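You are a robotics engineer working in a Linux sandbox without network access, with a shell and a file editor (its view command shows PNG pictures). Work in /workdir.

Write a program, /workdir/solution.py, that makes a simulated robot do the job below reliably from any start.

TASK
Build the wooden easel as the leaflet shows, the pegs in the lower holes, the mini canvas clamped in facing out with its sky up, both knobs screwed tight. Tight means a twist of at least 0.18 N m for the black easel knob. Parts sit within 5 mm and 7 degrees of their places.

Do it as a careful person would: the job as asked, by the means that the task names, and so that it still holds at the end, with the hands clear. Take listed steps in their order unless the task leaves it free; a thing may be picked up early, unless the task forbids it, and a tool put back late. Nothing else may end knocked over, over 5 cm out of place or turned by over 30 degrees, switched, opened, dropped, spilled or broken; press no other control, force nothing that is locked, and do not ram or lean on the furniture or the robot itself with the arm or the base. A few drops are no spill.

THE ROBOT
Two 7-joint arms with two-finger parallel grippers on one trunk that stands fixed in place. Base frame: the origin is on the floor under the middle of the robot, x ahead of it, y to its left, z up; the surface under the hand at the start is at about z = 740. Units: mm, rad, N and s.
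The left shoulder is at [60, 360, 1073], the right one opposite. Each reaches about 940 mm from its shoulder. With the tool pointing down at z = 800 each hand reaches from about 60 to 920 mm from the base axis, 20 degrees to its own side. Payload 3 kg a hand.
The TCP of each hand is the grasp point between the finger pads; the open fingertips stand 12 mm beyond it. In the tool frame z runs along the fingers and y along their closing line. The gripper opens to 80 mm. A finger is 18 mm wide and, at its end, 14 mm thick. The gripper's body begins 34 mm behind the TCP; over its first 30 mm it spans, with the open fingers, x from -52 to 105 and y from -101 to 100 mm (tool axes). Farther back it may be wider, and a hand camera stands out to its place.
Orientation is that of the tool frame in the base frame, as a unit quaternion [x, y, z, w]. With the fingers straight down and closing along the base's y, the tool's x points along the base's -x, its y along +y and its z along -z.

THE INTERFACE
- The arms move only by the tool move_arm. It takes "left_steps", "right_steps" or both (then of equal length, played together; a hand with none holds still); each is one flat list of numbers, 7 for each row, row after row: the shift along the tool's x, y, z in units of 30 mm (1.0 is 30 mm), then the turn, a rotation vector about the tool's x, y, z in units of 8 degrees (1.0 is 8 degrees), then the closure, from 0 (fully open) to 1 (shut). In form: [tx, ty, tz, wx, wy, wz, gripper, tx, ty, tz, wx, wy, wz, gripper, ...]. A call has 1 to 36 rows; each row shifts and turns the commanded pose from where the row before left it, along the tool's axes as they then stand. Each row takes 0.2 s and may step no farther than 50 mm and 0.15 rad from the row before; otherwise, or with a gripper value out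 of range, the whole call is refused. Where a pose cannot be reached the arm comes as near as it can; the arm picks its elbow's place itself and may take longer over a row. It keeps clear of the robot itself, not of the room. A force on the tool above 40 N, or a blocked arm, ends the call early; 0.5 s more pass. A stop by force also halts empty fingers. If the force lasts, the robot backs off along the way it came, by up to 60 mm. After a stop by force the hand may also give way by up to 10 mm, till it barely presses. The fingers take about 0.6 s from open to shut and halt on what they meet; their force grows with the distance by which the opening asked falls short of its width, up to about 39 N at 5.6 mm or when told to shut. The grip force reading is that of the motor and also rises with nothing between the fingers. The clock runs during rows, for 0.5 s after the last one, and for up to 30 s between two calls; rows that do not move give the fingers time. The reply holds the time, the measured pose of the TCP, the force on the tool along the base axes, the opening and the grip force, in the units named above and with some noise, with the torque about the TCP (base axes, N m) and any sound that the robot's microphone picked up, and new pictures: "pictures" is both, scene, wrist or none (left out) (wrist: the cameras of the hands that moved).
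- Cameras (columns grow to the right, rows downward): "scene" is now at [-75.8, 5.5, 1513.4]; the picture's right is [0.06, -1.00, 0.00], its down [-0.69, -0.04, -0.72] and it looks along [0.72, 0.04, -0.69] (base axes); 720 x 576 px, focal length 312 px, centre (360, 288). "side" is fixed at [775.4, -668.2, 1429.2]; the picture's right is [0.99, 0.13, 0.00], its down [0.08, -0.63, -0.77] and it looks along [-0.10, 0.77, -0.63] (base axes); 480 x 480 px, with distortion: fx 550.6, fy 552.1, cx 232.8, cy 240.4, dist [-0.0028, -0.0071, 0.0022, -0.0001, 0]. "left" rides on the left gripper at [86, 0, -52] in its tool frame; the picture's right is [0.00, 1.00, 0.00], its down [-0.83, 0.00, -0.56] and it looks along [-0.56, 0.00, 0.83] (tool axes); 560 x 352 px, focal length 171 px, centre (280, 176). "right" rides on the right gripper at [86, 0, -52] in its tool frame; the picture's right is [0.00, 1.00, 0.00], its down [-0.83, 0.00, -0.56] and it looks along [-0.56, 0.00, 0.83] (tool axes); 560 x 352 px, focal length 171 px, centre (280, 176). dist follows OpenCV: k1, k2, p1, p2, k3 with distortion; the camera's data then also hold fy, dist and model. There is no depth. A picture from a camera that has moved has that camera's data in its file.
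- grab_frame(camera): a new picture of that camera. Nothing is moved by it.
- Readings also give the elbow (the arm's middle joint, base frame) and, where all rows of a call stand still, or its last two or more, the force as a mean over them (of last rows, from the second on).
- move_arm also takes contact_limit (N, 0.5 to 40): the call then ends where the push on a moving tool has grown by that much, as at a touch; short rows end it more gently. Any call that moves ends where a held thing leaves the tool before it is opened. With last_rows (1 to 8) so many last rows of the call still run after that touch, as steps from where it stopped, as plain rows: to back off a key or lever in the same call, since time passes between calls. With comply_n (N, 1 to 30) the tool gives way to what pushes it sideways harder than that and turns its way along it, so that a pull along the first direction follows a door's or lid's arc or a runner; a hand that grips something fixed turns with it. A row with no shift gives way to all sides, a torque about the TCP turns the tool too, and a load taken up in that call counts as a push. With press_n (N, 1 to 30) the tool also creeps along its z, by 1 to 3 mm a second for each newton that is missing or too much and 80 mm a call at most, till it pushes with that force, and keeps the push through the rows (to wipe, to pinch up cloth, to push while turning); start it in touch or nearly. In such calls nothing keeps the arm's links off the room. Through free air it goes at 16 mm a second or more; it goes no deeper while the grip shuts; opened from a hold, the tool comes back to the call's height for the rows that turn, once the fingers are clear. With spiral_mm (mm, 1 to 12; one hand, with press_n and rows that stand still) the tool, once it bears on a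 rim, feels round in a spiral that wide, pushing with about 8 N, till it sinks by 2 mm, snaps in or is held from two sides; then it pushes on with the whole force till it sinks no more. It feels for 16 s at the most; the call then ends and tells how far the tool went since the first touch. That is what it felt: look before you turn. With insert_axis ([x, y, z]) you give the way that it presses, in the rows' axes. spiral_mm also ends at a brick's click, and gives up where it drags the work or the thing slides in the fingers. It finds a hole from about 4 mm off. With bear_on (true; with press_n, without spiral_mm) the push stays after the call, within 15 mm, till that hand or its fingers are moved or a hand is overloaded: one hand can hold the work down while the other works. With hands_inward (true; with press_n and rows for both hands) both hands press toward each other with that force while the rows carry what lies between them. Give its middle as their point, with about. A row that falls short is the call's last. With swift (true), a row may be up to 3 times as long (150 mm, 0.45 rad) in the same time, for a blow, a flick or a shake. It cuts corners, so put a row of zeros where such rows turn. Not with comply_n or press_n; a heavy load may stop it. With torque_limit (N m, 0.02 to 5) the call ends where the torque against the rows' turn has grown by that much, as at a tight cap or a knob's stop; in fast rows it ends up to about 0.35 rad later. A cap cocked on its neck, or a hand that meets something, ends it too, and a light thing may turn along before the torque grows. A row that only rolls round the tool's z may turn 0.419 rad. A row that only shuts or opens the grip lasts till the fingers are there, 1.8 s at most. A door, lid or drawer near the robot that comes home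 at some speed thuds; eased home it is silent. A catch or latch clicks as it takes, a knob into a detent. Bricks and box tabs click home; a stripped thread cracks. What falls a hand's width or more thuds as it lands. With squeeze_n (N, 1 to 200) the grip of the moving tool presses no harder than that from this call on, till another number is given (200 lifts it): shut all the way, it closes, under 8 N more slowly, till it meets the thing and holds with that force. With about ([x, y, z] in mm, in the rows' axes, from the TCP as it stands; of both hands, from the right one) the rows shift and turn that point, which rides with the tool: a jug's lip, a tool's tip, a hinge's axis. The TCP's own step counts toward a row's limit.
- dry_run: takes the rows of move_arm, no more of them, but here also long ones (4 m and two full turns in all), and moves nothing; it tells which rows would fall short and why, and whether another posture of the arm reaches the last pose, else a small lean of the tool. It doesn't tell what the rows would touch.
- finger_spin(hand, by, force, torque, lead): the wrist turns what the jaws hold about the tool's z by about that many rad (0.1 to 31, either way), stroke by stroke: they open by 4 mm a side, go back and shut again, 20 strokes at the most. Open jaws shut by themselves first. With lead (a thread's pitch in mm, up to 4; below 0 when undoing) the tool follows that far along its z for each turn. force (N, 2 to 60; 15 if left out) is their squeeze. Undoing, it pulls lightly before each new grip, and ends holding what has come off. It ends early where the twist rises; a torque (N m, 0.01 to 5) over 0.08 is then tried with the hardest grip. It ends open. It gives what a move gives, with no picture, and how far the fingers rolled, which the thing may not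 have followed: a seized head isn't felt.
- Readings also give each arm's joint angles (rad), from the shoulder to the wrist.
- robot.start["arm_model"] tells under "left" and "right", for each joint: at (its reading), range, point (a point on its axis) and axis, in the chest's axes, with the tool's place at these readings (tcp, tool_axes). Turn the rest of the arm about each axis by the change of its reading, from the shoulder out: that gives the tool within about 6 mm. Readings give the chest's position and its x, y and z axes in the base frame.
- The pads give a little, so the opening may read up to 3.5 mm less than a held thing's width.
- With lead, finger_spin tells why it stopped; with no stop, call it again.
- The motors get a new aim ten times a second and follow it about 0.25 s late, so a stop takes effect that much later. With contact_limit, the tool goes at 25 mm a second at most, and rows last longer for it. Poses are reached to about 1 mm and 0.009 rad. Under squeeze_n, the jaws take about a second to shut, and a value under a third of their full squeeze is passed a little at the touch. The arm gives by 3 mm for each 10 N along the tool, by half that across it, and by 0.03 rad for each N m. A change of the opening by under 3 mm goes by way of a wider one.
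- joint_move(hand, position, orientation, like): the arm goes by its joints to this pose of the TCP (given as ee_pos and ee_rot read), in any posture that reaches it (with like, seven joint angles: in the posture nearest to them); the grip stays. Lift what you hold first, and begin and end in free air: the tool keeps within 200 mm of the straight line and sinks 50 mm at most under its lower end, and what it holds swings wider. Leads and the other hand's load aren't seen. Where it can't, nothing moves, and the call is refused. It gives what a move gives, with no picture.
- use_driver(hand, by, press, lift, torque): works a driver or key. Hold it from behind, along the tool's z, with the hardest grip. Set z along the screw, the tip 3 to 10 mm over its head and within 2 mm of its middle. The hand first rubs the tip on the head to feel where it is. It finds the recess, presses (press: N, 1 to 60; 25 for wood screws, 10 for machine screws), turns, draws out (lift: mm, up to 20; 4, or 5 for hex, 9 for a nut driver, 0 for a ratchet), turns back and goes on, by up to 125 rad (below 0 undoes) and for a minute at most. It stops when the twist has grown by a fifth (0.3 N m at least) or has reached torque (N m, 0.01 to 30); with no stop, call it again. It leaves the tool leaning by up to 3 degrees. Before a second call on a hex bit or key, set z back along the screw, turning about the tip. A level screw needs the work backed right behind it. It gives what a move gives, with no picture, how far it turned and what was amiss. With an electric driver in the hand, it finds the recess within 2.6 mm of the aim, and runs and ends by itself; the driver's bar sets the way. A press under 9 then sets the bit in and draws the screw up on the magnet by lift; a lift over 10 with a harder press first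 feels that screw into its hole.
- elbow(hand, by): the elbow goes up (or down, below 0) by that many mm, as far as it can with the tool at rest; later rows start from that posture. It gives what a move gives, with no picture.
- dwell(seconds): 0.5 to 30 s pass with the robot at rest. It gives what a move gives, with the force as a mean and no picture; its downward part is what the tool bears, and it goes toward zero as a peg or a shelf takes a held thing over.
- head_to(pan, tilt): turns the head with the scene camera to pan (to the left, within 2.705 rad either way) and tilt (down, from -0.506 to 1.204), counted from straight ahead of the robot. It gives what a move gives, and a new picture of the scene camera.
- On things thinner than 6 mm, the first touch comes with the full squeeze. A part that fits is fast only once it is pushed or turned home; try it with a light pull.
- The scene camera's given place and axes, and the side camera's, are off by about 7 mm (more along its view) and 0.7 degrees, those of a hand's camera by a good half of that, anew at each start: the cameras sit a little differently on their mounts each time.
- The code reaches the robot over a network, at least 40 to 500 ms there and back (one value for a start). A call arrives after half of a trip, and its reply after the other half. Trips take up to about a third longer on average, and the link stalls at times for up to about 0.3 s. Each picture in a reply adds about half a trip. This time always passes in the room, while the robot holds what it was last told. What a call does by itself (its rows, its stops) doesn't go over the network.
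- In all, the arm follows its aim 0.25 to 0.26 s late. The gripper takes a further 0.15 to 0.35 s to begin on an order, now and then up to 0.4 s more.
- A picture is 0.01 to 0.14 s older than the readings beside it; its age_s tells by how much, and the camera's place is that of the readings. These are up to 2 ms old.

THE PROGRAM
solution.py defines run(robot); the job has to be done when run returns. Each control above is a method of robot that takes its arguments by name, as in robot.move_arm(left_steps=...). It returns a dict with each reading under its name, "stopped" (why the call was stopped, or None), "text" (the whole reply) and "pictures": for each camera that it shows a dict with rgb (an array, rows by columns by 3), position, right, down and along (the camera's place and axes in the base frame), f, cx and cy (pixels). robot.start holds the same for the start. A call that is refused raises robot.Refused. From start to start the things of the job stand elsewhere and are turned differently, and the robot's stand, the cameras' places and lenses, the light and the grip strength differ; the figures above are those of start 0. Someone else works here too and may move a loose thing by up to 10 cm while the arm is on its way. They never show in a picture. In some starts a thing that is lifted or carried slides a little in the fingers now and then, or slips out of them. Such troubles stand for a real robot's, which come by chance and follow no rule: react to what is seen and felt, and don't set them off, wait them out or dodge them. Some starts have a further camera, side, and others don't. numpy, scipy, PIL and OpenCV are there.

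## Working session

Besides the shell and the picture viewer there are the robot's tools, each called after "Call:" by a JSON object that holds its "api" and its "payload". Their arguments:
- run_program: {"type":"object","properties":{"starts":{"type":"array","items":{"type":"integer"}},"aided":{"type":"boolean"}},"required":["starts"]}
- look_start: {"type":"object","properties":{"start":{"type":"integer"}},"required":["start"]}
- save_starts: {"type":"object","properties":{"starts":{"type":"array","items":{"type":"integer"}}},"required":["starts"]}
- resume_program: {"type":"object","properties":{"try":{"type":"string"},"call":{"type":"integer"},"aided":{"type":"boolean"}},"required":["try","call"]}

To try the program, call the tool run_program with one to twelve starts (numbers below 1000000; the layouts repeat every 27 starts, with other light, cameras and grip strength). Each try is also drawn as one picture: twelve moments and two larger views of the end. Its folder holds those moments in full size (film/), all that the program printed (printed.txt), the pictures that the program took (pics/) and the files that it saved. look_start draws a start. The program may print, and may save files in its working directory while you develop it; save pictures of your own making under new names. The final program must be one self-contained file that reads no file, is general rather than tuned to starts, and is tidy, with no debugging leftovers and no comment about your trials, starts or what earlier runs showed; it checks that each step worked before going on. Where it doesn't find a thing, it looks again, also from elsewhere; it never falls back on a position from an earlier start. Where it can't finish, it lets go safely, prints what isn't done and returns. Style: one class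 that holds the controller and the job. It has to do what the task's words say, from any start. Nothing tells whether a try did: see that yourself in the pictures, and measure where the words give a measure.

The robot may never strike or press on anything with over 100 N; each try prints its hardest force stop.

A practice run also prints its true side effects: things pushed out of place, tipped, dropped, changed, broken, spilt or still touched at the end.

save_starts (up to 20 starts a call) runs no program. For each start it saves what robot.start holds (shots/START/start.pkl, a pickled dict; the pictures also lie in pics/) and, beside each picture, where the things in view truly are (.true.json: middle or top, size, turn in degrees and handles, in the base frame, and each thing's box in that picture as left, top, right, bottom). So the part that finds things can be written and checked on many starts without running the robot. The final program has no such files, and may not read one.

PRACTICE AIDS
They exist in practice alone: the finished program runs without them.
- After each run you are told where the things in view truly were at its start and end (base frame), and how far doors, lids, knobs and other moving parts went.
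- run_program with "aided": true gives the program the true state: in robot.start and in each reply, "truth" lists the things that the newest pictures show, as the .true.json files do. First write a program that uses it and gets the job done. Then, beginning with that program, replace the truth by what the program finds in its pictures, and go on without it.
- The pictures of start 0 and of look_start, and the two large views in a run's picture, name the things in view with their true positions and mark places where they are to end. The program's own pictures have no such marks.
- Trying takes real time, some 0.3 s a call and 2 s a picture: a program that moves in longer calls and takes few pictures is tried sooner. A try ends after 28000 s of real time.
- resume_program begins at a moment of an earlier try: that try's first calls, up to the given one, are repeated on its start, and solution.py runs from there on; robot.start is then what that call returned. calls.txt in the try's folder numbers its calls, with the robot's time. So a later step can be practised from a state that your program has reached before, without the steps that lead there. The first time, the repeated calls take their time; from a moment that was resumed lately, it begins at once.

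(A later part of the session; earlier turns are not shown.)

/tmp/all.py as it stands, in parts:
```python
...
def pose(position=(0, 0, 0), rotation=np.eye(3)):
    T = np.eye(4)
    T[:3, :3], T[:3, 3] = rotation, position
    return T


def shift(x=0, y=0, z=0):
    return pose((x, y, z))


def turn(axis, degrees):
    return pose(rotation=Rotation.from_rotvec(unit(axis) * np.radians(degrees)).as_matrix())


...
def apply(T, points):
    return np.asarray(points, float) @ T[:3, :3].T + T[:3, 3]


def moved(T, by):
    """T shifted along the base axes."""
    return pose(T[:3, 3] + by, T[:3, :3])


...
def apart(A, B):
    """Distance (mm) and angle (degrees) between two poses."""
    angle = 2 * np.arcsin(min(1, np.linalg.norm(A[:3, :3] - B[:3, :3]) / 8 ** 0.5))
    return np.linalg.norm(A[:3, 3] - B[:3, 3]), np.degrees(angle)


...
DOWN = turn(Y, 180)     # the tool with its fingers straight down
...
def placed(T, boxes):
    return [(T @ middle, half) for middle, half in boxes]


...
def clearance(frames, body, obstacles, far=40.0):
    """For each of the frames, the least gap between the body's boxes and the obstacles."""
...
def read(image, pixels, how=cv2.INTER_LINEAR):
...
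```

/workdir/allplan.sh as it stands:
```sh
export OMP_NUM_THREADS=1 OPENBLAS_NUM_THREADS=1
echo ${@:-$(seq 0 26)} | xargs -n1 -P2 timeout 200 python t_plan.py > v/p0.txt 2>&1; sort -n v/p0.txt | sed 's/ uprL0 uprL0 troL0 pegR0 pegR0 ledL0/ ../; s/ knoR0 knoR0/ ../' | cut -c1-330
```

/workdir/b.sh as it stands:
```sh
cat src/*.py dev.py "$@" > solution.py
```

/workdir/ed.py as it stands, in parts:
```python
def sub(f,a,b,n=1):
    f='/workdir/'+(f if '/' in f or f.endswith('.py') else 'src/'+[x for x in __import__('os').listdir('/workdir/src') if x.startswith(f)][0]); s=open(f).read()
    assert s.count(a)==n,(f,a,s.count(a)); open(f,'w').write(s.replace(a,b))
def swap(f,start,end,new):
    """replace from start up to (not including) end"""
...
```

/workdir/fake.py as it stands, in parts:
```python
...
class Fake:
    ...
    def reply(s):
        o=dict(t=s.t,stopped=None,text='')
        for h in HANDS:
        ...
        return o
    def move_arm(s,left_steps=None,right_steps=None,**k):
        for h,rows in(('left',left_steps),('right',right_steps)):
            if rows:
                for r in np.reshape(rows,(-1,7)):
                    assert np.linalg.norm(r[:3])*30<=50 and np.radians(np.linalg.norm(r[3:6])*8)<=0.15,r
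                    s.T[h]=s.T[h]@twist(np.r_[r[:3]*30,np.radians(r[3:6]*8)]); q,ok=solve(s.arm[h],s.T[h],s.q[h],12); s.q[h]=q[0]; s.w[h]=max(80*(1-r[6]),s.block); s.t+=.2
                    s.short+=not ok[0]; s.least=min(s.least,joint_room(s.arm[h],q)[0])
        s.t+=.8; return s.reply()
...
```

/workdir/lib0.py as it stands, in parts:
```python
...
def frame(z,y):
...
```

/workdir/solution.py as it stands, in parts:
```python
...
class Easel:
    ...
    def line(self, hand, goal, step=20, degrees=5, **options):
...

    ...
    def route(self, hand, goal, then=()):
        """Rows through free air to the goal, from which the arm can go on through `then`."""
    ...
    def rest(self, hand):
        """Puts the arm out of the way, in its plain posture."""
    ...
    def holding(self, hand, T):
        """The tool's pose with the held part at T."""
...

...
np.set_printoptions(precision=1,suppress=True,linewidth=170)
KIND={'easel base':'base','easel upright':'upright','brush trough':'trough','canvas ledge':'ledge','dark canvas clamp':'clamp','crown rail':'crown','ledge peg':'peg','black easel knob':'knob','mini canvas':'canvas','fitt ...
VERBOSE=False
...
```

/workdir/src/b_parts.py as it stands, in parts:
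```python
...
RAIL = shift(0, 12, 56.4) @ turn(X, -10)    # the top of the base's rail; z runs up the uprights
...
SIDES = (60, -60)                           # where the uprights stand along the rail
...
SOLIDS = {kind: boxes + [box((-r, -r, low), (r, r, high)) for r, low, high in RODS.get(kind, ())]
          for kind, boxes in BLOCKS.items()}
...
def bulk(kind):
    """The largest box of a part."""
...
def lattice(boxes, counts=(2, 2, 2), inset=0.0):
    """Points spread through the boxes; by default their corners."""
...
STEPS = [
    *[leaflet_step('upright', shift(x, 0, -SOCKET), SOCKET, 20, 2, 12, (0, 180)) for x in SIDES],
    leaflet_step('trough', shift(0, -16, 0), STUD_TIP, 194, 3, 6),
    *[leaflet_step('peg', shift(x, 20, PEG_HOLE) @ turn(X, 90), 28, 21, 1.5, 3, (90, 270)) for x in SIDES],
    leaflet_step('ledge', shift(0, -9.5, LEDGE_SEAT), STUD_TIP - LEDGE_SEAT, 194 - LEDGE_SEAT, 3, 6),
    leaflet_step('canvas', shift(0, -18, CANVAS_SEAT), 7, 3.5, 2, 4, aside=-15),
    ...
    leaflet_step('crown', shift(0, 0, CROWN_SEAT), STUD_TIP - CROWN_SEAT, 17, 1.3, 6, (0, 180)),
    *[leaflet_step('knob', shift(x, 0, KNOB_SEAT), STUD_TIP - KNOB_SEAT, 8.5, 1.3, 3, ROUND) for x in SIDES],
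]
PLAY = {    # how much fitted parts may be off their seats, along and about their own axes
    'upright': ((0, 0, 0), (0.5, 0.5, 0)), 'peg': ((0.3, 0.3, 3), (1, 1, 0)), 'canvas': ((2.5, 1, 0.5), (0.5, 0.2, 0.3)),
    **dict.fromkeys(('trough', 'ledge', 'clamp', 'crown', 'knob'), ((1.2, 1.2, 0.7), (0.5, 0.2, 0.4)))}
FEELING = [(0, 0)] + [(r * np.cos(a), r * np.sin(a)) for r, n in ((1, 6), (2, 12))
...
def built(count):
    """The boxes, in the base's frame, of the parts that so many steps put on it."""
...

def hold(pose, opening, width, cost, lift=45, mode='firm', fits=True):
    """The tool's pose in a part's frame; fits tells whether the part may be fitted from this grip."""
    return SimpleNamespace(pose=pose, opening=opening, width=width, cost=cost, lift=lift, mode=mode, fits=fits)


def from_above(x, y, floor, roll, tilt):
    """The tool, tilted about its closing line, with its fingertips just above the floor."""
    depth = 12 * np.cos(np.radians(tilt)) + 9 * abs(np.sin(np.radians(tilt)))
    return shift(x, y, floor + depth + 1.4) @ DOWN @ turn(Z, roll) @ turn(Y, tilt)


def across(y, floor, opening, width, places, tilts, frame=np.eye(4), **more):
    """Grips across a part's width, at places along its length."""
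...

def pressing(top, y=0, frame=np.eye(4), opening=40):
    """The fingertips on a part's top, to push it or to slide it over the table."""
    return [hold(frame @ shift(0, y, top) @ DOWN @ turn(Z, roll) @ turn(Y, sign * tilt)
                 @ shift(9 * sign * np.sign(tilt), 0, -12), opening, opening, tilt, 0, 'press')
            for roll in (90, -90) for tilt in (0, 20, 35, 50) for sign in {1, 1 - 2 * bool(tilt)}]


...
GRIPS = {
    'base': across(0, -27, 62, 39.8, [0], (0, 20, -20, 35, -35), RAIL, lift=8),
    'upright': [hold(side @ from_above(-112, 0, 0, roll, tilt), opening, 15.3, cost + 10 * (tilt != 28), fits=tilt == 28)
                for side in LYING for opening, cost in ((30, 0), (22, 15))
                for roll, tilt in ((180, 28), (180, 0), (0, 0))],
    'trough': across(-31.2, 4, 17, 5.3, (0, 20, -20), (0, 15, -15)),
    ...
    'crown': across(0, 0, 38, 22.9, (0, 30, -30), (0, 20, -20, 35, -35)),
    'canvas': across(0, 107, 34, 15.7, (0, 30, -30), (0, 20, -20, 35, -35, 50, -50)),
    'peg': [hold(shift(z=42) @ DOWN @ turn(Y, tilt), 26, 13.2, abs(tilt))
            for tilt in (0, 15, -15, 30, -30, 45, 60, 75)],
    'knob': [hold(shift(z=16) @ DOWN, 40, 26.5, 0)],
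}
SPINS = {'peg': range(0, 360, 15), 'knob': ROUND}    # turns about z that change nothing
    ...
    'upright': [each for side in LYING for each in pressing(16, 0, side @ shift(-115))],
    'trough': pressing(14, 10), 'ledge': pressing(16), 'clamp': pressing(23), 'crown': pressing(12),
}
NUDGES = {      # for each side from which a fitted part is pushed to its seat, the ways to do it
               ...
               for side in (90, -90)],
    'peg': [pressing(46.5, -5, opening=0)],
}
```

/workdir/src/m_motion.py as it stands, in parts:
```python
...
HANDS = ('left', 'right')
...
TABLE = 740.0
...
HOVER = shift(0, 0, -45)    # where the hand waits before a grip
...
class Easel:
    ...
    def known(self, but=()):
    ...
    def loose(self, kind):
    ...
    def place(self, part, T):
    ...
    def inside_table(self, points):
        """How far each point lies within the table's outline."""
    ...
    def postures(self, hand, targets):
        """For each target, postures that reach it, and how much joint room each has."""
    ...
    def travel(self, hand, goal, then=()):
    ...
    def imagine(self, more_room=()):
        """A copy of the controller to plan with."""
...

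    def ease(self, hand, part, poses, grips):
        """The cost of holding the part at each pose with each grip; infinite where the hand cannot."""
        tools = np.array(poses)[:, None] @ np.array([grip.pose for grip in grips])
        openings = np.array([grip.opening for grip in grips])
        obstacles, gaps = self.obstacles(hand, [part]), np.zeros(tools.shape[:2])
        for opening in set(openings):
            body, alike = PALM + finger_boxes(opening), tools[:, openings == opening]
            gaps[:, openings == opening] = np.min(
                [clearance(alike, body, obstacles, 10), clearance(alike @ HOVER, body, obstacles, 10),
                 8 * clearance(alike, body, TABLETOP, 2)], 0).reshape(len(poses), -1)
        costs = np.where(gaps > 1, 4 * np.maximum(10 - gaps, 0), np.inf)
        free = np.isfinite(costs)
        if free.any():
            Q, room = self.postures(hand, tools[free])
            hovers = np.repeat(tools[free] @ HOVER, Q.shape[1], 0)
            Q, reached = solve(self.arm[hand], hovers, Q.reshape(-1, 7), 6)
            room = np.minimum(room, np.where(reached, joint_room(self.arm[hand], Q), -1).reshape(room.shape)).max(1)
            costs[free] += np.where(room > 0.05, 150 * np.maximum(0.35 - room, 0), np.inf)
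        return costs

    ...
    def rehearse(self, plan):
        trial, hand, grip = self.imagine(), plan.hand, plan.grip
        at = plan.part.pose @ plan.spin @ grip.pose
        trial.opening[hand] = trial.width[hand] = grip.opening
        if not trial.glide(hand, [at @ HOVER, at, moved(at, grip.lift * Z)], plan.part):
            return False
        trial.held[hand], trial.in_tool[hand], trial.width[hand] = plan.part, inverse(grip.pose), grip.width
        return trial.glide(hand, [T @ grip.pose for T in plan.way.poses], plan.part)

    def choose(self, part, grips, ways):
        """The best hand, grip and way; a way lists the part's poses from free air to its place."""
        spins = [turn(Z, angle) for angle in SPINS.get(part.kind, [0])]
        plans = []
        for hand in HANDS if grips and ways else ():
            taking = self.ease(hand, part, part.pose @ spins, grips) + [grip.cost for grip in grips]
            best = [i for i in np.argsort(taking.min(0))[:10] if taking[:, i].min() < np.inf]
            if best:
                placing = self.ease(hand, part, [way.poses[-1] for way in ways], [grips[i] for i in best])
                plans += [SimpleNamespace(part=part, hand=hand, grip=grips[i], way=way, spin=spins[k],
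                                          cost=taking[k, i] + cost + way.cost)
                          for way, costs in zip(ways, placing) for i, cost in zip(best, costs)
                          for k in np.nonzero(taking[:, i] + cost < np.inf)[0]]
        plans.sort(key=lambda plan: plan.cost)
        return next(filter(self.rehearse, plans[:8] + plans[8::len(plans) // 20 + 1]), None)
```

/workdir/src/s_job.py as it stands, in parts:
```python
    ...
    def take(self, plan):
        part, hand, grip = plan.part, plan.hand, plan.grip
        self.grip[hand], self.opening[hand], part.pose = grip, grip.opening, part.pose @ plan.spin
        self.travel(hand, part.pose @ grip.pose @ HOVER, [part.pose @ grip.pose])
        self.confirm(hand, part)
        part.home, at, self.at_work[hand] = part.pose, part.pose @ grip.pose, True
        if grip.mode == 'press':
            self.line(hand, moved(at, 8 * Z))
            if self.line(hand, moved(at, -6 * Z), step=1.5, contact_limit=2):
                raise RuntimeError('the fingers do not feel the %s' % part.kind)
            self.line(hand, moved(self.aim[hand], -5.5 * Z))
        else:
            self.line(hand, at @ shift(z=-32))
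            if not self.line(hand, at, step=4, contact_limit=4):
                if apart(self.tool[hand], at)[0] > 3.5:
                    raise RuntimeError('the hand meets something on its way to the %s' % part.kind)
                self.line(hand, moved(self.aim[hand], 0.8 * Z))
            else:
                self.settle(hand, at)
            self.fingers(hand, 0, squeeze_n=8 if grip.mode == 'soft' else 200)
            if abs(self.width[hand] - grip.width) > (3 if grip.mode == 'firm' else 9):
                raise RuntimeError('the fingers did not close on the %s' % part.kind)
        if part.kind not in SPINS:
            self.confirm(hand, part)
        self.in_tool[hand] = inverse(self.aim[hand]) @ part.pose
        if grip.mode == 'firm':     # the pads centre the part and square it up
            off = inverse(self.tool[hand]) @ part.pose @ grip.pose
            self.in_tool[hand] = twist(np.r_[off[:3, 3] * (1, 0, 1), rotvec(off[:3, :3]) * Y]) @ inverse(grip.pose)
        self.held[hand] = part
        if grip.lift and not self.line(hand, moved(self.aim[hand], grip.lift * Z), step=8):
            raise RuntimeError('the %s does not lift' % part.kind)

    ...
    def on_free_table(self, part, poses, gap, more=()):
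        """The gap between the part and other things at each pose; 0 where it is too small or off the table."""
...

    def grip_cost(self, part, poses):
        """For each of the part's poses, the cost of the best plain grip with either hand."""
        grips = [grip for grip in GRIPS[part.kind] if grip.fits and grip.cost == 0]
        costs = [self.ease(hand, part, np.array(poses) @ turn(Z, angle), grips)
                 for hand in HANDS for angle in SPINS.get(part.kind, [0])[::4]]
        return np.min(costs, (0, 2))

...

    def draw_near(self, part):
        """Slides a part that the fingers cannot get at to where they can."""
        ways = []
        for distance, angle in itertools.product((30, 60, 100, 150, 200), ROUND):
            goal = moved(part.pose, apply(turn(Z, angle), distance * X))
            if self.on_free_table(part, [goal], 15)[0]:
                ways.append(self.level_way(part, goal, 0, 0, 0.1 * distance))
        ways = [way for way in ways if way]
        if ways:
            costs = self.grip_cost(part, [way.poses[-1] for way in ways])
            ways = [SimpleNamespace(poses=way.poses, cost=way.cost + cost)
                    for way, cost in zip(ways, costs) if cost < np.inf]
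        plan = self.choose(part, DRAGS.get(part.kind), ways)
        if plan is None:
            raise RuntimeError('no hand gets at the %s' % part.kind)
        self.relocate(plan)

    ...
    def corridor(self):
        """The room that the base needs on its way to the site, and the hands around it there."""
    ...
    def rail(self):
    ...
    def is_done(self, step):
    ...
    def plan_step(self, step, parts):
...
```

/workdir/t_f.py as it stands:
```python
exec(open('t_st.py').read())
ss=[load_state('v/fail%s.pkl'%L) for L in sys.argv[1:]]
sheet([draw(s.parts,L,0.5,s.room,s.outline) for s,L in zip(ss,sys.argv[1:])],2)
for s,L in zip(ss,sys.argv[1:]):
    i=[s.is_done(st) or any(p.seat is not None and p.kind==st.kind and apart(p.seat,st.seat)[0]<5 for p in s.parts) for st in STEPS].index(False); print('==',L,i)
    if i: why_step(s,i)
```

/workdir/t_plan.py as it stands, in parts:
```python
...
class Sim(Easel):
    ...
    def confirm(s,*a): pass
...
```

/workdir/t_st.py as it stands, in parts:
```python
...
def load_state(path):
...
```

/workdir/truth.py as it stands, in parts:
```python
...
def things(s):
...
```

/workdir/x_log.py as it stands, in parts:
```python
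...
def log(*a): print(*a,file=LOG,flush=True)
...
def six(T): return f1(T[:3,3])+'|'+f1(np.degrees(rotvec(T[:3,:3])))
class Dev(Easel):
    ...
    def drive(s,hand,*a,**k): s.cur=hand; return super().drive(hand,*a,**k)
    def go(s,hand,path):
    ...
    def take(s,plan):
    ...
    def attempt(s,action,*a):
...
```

```bash
cd /workdir && export OMP_NUM_THREADS=1 OPENBLAS_NUM_THREADS=1
python - <<'E'
from ed import *
swap('b_',"def hold(","def from_above",'''def hold(pose, opening, width, cost, lift=45, mode='firm', fits=True, slack=np.eye(4)):
    """The tool's pose in a part's frame. fits tells whether the part may be fitted from this grip,
    and slack how the part gives way as the fingers close."""
    return SimpleNamespace(pose=pose, opening=opening, width=width, cost=cost + 6 * apart(slack, np.eye(4))[1],
                           lift=lift, mode=mode, fits=fits, slack=slack)


''')
sub('b_',"""    'canvas': across(0, 107, 34, 15.7, (0, 30, -30), (0, 20, -20, 35, -35, 50, -50)),
""","""    'canvas': across(0, 107, 34, 15.7, (0, 30, -30), (0, 20, -20, 35, -35, 50, -50)) + [
        grip for lean in (8, -8) for grip in across(0, 107, 58, 15.7, [0], (0, 20, -20), slack=turn(X, lean))],
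""")
swap('b_',"def pressing(","LYING",'''def pressing(top, y=0, frame=np.eye(4), opening=40, places=(0,)):
    """The fingertips on a part's top, to push it or to slide it over the table."""
    return [hold(frame @ shift(x, y, top) @ DOWN @ turn(Z, roll) @ turn(Y, sign * tilt)
                 @ shift(9 * sign * np.sign(tilt), 0, -12), opening, opening, tilt + abs(x), 0, 'press')
            for x in places for roll in (90, -90) for tilt in (0, 20, 35, 50) for sign in {1, 1 - 2 * bool(tilt)}]


''')
sub('b_',"""    'trough': pressing(14, 10), 'ledge': pressing(16), 'clamp': pressing(23), 'crown': pressing(12),
""","""    **{kind: pressing(top, y, places=(0, 45, -45))
       for kind, top, y in (('trough', 14, 10), ('ledge', 16, 0), ('clamp', 23, 0), ('crown', 12, 0))},
""")
sub('m_','''    def ease(self, hand, part, poses, grips):
        """The cost of holding the part at each pose with each grip; infinite where the hand cannot."""
        tools = np.array(poses)[:, None] @ np.array([grip.pose for grip in grips])
''','''    def ease(self, hand, part, poses, grips, taking=False):
        """The cost of holding the part at each pose with each grip; infinite where the hand cannot."""
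        tools = np.array(poses)[:, None] @ np.array([grip.slack @ grip.pose if taking else grip.pose for grip in grips])
''')
sub('m_',"at = plan.part.pose @ plan.spin @ grip.pose","at = plan.part.pose @ plan.spin @ grip.slack @ grip.pose")
sub('m_','''    def choose(self, part, grips, ways):
        """The best hand, grip and way; a way lists the part's poses from free air to its place."""
        spins = [turn(Z, angle) for angle in SPINS.get(part.kind, [0])]
''','''    def choose(self, part, grips, ways):
        """The best hand, grip and way; a way lists the part's poses from free air to its place."""
        spins = spins_of(part.kind)
''')
sub('m_',"taking = self.ease(hand, part, part.pose @ spins, grips) +","taking = self.ease(hand, part, part.pose @ spins, grips, True) +")
sub('b_',"""    'peg': [pressing(46.5, -5, opening=0)],
}
""","""    'peg': [pressing(46.5, -5, opening=0)],
}


def spins_of(kind):
    return np.array([turn(Z, angle) for angle in SPINS.get(kind, [0])])
""")
sub('s_','''        self.travel(hand, part.pose @ grip.pose @ HOVER, [part.pose @ grip.pose])
        self.confirm(hand, part)
        part.home, at, self.at_work[hand] = part.pose, part.pose @ grip.pose, True
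''','''        at = part.pose @ grip.slack @ grip.pose
        self.travel(hand, at @ HOVER, [at])
        self.confirm(hand, part)
        part.home, at, self.at_work[hand] = part.pose, part.pose @ grip.slack @ grip.pose, True
''')
sub('s_','''                raise RuntimeError('the fingers did not close on the %s' % part.kind)
''','''                raise RuntimeError('the fingers did not close on the %s' % part.kind)
            self.place(part, part.pose @ grip.slack)
''')
swap('s_',"    def grip_cost(","    def draw_near",'''    def grip_cost(self, part, poses, hands=HANDS):
        """For each of the part's poses, the cost of the best plain grip with one of the hands."""
        grips = [grip for grip in GRIPS[part.kind] if grip.fits and grip.cost == 0]
        costs = [self.ease(hand, part, np.array(poses) @ spin, grips)
                 for hand in hands for spin in spins_of(part.kind)[::4]]
        return np.min(costs, (0, 2))

    def able_hands(self, part, poses):
        """The hands that can hold the part, somehow, at all of the poses; failing that, both."""
        return [hand for hand in HANDS if all(
            self.ease(hand, part, T @ spins_of(part.kind)[::2], GRIPS[part.kind], True).min() < np.inf
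            for T in poses)] or HANDS

    def open_steps(self, kind):
        return [step for step in STEPS if step.kind == kind and not self.is_done(step)]

    def later_plans(self, part, T):
        """Plans that take the part from T to each of its open seats, when the easel has got that far."""
        future = self.future()
        others = [other for other in self.known([part, self.base])
                  if other.seat is None and clearance(other.pose, SOLIDS[other.kind], future)[0] > 0]
        base, twin = copy.copy(self.base), copy.copy(part)
        base.pose, twin.pose = self.site, T
        for step in self.open_steps(part.kind):
            trial = self.imagine(placed(self.site, built(step.number)))
            trial.base, trial.parts = base, [base, twin, *others]
            yield trial.plan_step(step, [twin])

    def spots(self, part, keep_out):
        """Ways to free places on the table from which the part can be taken easily."""
        centre, half = bulk(part.kind)
        middle, length = (part.pose @ centre)[:3, 3], (part.pose @ centre)[:3, half.argmax()]
        level = turn(Z, -np.degrees(np.arctan2(length[1], length[0]))) @ pose(-middle) @ part.pose
        level = moved(level, (TABLE - apply(level, lattice(SOLIDS[part.kind]))[:, 2].min()) * Z)
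        places = list(itertools.product(range(540, 801, 30), range(-560, 661, 20),
                                        [0] if part.kind in SPINS else [0, 90, 180, 270]))
        poses = np.array([shift(x, y) @ turn(Z, angle) @ level for x, y, angle in places])
        gaps = self.on_free_table(part, poses, 20, keep_out)
        middles = (poses @ centre)[:, :3, 3]
        away = np.linalg.norm(middles - self.site[:3, 3], axis=1)
        costs = ((-0.08 if part.kind == 'upright' else 0.03) * away - gaps
                 + 0.5 * np.maximum(60 - self.inside_table(middles), 0) + 0.1 * np.maximum(middles[:, 0] - 680, 0))
        best = {tuple(np.array(places[i]) // 60): i for i in np.argsort(-costs) if gaps[i]}
        best = np.array(list(best.values()), int)
        if len(best):
            later = self.imagine(self.future())
            reach = {hand: later.grip_cost(part, poses[best], [hand]) for hand in HANDS}
            seats = [self.site @ RAIL @ step.seat for step in self.open_steps(part.kind) if step.kind == 'knob']
            for hands in (self.able_hands(part, [part.pose]), self.able_hands(part, seats)):
                costs[best] += 0.5 * np.min([reach[hand] for hand in hands], 0)
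        ways, tried, spins = [], [], spins_of(part.kind)[::3]
        for i in best[np.argsort(costs[best])]:
            if len(tried) == 16 or len(ways) >= 4 * len(spins) or costs[i] == np.inf:
                break
            if all(max(apart(poses[i], T)) > 35 + 4 * len(tried) for T in tried):
                tried.append(poses[i])
                if part.kind == 'canvas' or all(self.later_plans(part, poses[i])):
                    ways += [SimpleNamespace(poses=[moved(T, 45 * Z), T], cost=costs[i]) for T in poses[i] @ spins]
        return ways

''')
sub('b_',"""ROUND) for x in SIDES],
]
""","""ROUND) for x in SIDES],
]
for number, each in enumerate(STEPS):
    each.number = number
""")
E
time sh allplan.sh 0 7 17 22
```

```text
0 ok cpu 76 t 693 short 0 room 0.12 uprL0>660,660,180 uprL0>660,599,180 pegR0>600,-380,-90 basLs30>610,20,-89 pegL45>600,520,0 uprL0 uprL0 troL0 pegR0 pegL0 ledL0 canR0 claL0 croL53 ..>540,-240,180 knoL0
7 ok cpu 61 t 731 short 0 room 0.15 uprL0>660,579,-180 uprL10>660,520,-180 basL0>609,-10,-89 canR0>540,-280,89 pegR45>660,-200,-45 canR0>761,-271,-74 .. canR0 claL0 croLp35>816,282,-100 croL0 ..
17 FAIL no hand gets at the knob @fit_part>draw_near cpu 48 t 553 short 1 room 0.00 uprL10>720,660,0 pegR0>720,-300,0 uprLp0>615,194,92 uprL0>690,600,-180 basL0>650,40,-89 .. canR67 claL0 croLp35>840,396,-102 croL0 knoR0
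22 ok cpu 68 t 760 short 0 room 0.08 uprL0>660,660,-180 uprL0>660,600,180 pegL0>570,-220,0 basL20>610,10,-90 pegL60>600,220,135 uprL0 uprL0 troL0 pegL0 pegL0 ledL0 canR0 claL0 croLp65>832,358,-65 croL0 ..>570,240,180 knoL0
real	2m25.923s
user	4m7.428s
sys	0m5.209s
```

```bash
cd /workdir && export OMP_NUM_THREADS=1 OPENBLAS_NUM_THREADS=1 && cat > t_g.py <<'E'
exec(open('t_st.py').read())
s=load_state('v/fail17.pkl')
for p in s.parts:
    if p.seat is not None: p.step=STEPS[p.step.number]
k=s.loose('knob')[0]; print(k.pose[:3,3], s.able_hands(k,[k.pose]), s.able_hands(k,[s.rail()@STEPS[10].seat]))
ys=range(-300,301,40); print('   ',list(ys))
for x in (580,600,640,700,760,800):
    P=np.array([shift(x,y,TABLE) for y in ys]); g=s.on_free_table(k,P,20,s.corridor()); g2=s.on_free_table(k,P,20)
    print(x,' '.join('%s%s%s'%('.' if a else (':' if b else '#'),'L' if l<np.inf else '-','R' if r<np.inf else '-') for a,b,l,r in zip(g,g2,s.grip_cost(k,P,['left']),s.grip_cost(k,P,['right']))))
for y in range(20,121,20):
    for x in (661,680,700): print(x,y,s.postures('right',[shift(x,y,1021+dz)@turn(Y,10)@turn(Z,a)@DOWN for dz in (6,30,50) for a in (0,90,180,270)])[1].max(1).reshape(3,4).max(1).round(2).tolist(),end='  ')
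    print()
E
python t_g.py 2>&1 | cut -c1-400
```

```text
[ 627. -222.  772.] ['right'] ['left']
    [-300, -260, -220, -180, -140, -100, -60, -20, 20, 60, 100, 140, 180, 220, 260, 300]
580 #-R #-- #LR #LR :LR #-- #-- #-- #-- #-- #-- #-- #-- :LR .L- .L-
600 #-R #-- #-- #-- #-- #-- #-- #-- #-- #-- #-- #-- #-- :-- .L- .L-
640 #-R #-- #-- #-- #-- #-- #-- #-- #-- #-- #-- #-- #-- :L- .L- .L-
700 .-R .-R .-R .-R #-- #-- #-- #-- #-- #-- #-- #-- #-- :L- .L- .L-
760 .-R .-R .-R .-R :-R #-- #-- #-- #-- #-- #-- #-- #-- :L- .L- .L-
800 .-R .-R .-R .-R .-R .-- .-- .-- .-- .-- .-- .-- .-- .L- .L- .L-
661 20 [0.69, 0.64, 0.58]  680 20 [0.55, 0.48, 0.4]  700 20 [0.33, 0.21, -1.0]  
661 40 [0.61, 0.54, 0.48]  680 40 [0.44, 0.35, 0.24]  700 40 [0.06, -1.0, -1.0]  
661 60 [0.5, 0.42, 0.34]  680 60 [0.28, 0.09, -1.0]  700 60 [-1.0, -1.0, -1.0]  
661 80 [0.36, 0.24, 0.0]  680 80 [-1.0, -1.0, -1.0]  700 80 [-1.0, -1.0, -1.0]  
661 100 [0.07, -1.0, -1.0]  680 100 [-1.0, -1.0, -1.0]  700 100 [-1.0, -1.0, -1.0]  
661 120 [-1.0, -1.0, -1.0]  680 120 [-1.0, -1.0, -1.0]  700 120 [-1.0, -1.0, -1.0]  
```

```bash
cd /workdir && export OMP_NUM_THREADS=1 OPENBLAS_NUM_THREADS=1 && python - <<'E'
from ed import *
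sub('b_',"""    'knob': [hold(shift(z=16) @ DOWN, 40, 26.5, 0)],
""","""    'knob': [hold(shift(z=16) @ DOWN, 40, 26.5, 0)] + [
        hold(shift(z=13) @ DOWN @ turn(Y, tilt) @ shift(z=-6), 40, 26.5, 40 + abs(tilt) / 4, fits=False)
        for tilt in range(-165, 181, 15)],
""")
sub('m_',"best = [i for i in np.argsort(taking.min(0))[:10] if","best = [i for i in np.argsort(taking.min(0))[:max(10, 400 // len(ways))] if")
sub('s_','''        costs = ((-0.08 if part.kind == 'upright' else 0.03) * away - gaps
''','''        stretch = np.min([np.linalg.norm((middles - self.arm[hand].points[1])[:, :2], axis=1)
                          for hand in self.able_hands(part, [part.pose], GRIPS[part.kind])], 0)
        costs = ((-0.08 if part.kind == 'upright' else 0.03) * away - gaps + 0.5 * np.maximum(stretch - 700, 0)
''')
sub('s_','''            later = self.imagine(self.future())
            reach = {hand: later.grip_cost(part, poses[best], [hand]) for hand in HANDS}
            seats = [self.site @ RAIL @ step.seat for step in self.open_steps(part.kind) if step.kind == 'knob']
            for hands in (self.able_hands(part, [part.pose]), self.able_hands(part, seats)):
                costs[best] += 0.5 * np.min([reach[hand] for hand in hands], 0)
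''','''            seats = [self.site @ RAIL @ step.seat for step in self.open_steps(part.kind) if step.kind == 'knob']
            hands = self.able_hands(part, seats, GRIPS[part.kind][:1])
            costs[best] += self.imagine(self.future()).grip_cost(part, poses[best], hands)
''')
swap('s_',"    def able_hands(","    def open_steps",'''    def able_hands(self, part, poses, grips):
        """The hands that can hold the part at each of the poses; failing that, both."""
        return [hand for hand in HANDS if all(
            self.ease(hand, part, T @ spins_of(part.kind)[::2], grips, True).min() < np.inf for T in poses)] or HANDS

''')
sub('fake.py',"s.short+=not ok[0];","s.short+=not ok[0]; (ok[0] or print('short',h,s.T[h][:3,3],[f.name for f in __import__('traceback').extract_stack()][3:],file=sys.stderr));")
E
time sh allplan.sh 0 7 17 22
```

```text
0 ok cpu 50 t 704 short 0 room 0.20 uprL0>660,660,180 uprL0>660,599,180 pegR0>600,-380,-90 basLs30>610,20,-89 pegR15>660,-360,-90 .. canR0 claL0 croL53 knoR0 knoL47>600,220,-90 knoL0
short left [940.5 395.9 755.5] ['fit_part', 'draw_near', 'relocate', 'take', 'take', 'line', 'line', 'drive', 'move_arm']
7 ok cpu 42 t 721 short 0 room 0.15 uprL0>660,579,-180 uprL10>660,520,-180 basL0>609,-10,-89 canR0>540,-280,-90 pegR45>660,-200,-45 canR0>761,-271,-74 .. canR0 claL0 croLp35>816,282,-100 croL0 ..
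17 ok cpu 58 t 731 short 1 room 0.00 uprL10>690,580,180 pegR0>720,-300,0 uprLp0>615,194,92 uprL0>720,640,0 basL0>650,40,-89 .. canR67 claL0 croLp35>840,396,-102 croL0 knoR0 knoL43>660,240,-90 knoL0
22 ok cpu 72 t 732 short 0 room 0.02 uprL0>660,660,-180 uprL0>660,600,180 pegL0>570,-220,0 basL20>610,10,-90 pegL60>600,220,135 uprL0 uprL0 troL0 pegL0 pegL0 ledL0 canR0 claL0 croLp65>832,358,-65 croL0 knoR0 knoL47>600,220,-90 knoL0
real	2m3.262s
user	3m36.312s
sys	0m5.276s
```

```bash
cd /workdir && cat truth.py && export OMP_NUM_THREADS=1 OPENBLAS_NUM_THREADS=1 && python - <<'E'
from truth import things
C={L:[t['centre'] for t in things(L) if t['name']=='easel base'][0] for L in range(27)}
open('x_lay.py','w').write('''BASES=%r
def layout(robot):
    c=[t['centre'] for t in robot.start['truth'] if t['name']=='easel base']
    return min(BASES,key=lambda L:np.linalg.norm(np.subtract(BASES[L],c[0]))) if c else -1
'''%C)
import numpy as np
P=np.array(list(C.values())); D=np.linalg.norm(P[:,None]-P,axis=2)+1e3*np.eye(27); print(D.min(1).round())
E
cat > x_cap.py <<'E'
_att=Dev.attempt
def att(s,*a):
    ok=_att(s,*a); s.bad=getattr(s,'bad',0)+(not ok)
    if s.bad>=CAP or s.reply['t']>3200: log('CAP'); raise SystemExit
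    return ok
Dev.attempt=att; CAP=5
_run0=run
def run(robot):
    try: _run0(robot)
    except SystemExit: pass
E
cat > x_drop.py <<'E'
def dataset(robot,L):
    s=Dev(robot); rng=np.random.default_rng(L+int(robot.start['left_ee_pos'][0]*10))
    n=3 if L%2 else 0
    for task in [(s.find_parts,),(s.set_base,),(s.gather_pegs,)]+[(s.fit_part,st) for st in STEPS[:n]]:
        for _ in range(3):
            if s.attempt(*task): break
            s.attempt(s.clear_hands); s.attempt(s.survey)
    s.recognise=lambda views: log('SET',views[0].n,views[-1].n)
    def st(s): return {k:x for k,x in s.__dict__.items() if k not in('robot','last','seen','truth','recognise')}
    Dev.state=st; rec=s.__dict__.pop('recognise'); Dev.recognise=lambda s,v: rec(v)
    def drop(step):
        parts=s.loose(step.kind); plan=s.plan_step(step,parts)
        if not plan: raise RuntimeError('no plan '+step.kind)
        hand=plan.hand; s.take(plan); tools=[s.holding(hand,T) for T in plan.way.poses]; path=s.route(hand,tools[0],tools[1:])
        k=0 if rng.random()<0.25 or not path else rng.integers(1,len(path)+1)
        if k: s.go(hand,path[:k])
        p=s.held[hand]; log('DROP',p.kind,k,len(path or ()),six(p.pose)); p.lost=p.pose; s.held[hand]=None; p.pose=None; s.opening[hand]=plan.grip.opening+14; s.at_work[hand]=False
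        s.drive(hand,(path or [])[k:k+3] or [s.aim[hand]],squeeze_n=200); s.line(hand,s.aim[hand]@shift(z=-30)); s.rest(hand)
    groups=[[0,3,9,6],[1,4,10,2],[5,7,8]] if n==0 else [[3,5,9,6],[4,7,8,10]]
    for g in groups:
        for i in g:
            if not s.attempt(drop,STEPS[i]): s.attempt(s.clear_hands)
        s.attempt(s.survey)
_run1=run
def run(robot):
    global CAP
    L=layout(robot); log('layout',L)
    if L in (1,2,3,4,5,6,10):
        CAP=12
        try: dataset(robot,L)
        except SystemExit: pass
    else: _run1(robot)
E
sh b.sh x_log.py x_lay.py x_cap.py x_drop.py; python -c "import ast;ast.parse(open('solution.py').read())"
```

```text
import json,glob
def things(s):
    th={}
    for f in glob.glob(f'/workdir/shots/{s}/pics/*.true.json'):
        for t in json.load(open(f))['things']:
            th[(t['name'],tuple(t['centre']))]=t
    return [th[k] for k in sorted(th)]
[ 36.   4.   3.   6.   2.   3.   3.   7.   5.   6.  13.  11.  10.   3.
   7.   4.  18. 109.  15.   4.  10.  17.  44.   3.   3.   4.   2.]
```

```bash
cd /workdir && export OMP_NUM_THREADS=1 OPENBLAS_NUM_THREADS=1 && python - <<'E'
from truth import things
N=('easel base','brush trough','canvas ledge','mini canvas','fittings block')
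C={L:{t['name']:t['centre'] for t in things(L) if t['name'] in N} for L in range(27)}
open('x_lay.py','w').write('''BASES=%r
def layout(robot):
    return min(BASES,key=lambda L:sum(np.linalg.norm(np.subtract(BASES[L][t['name']],t['centre'])) for t in robot.start['truth'] if t['name'] in BASES[L]))
'''%C)
E
sh b.sh x_log.py x_lay.py x_cap.py x_drop.py; python -c "import ast;ast.parse(open('solution.py').read())"
```

```text
(no output)
```

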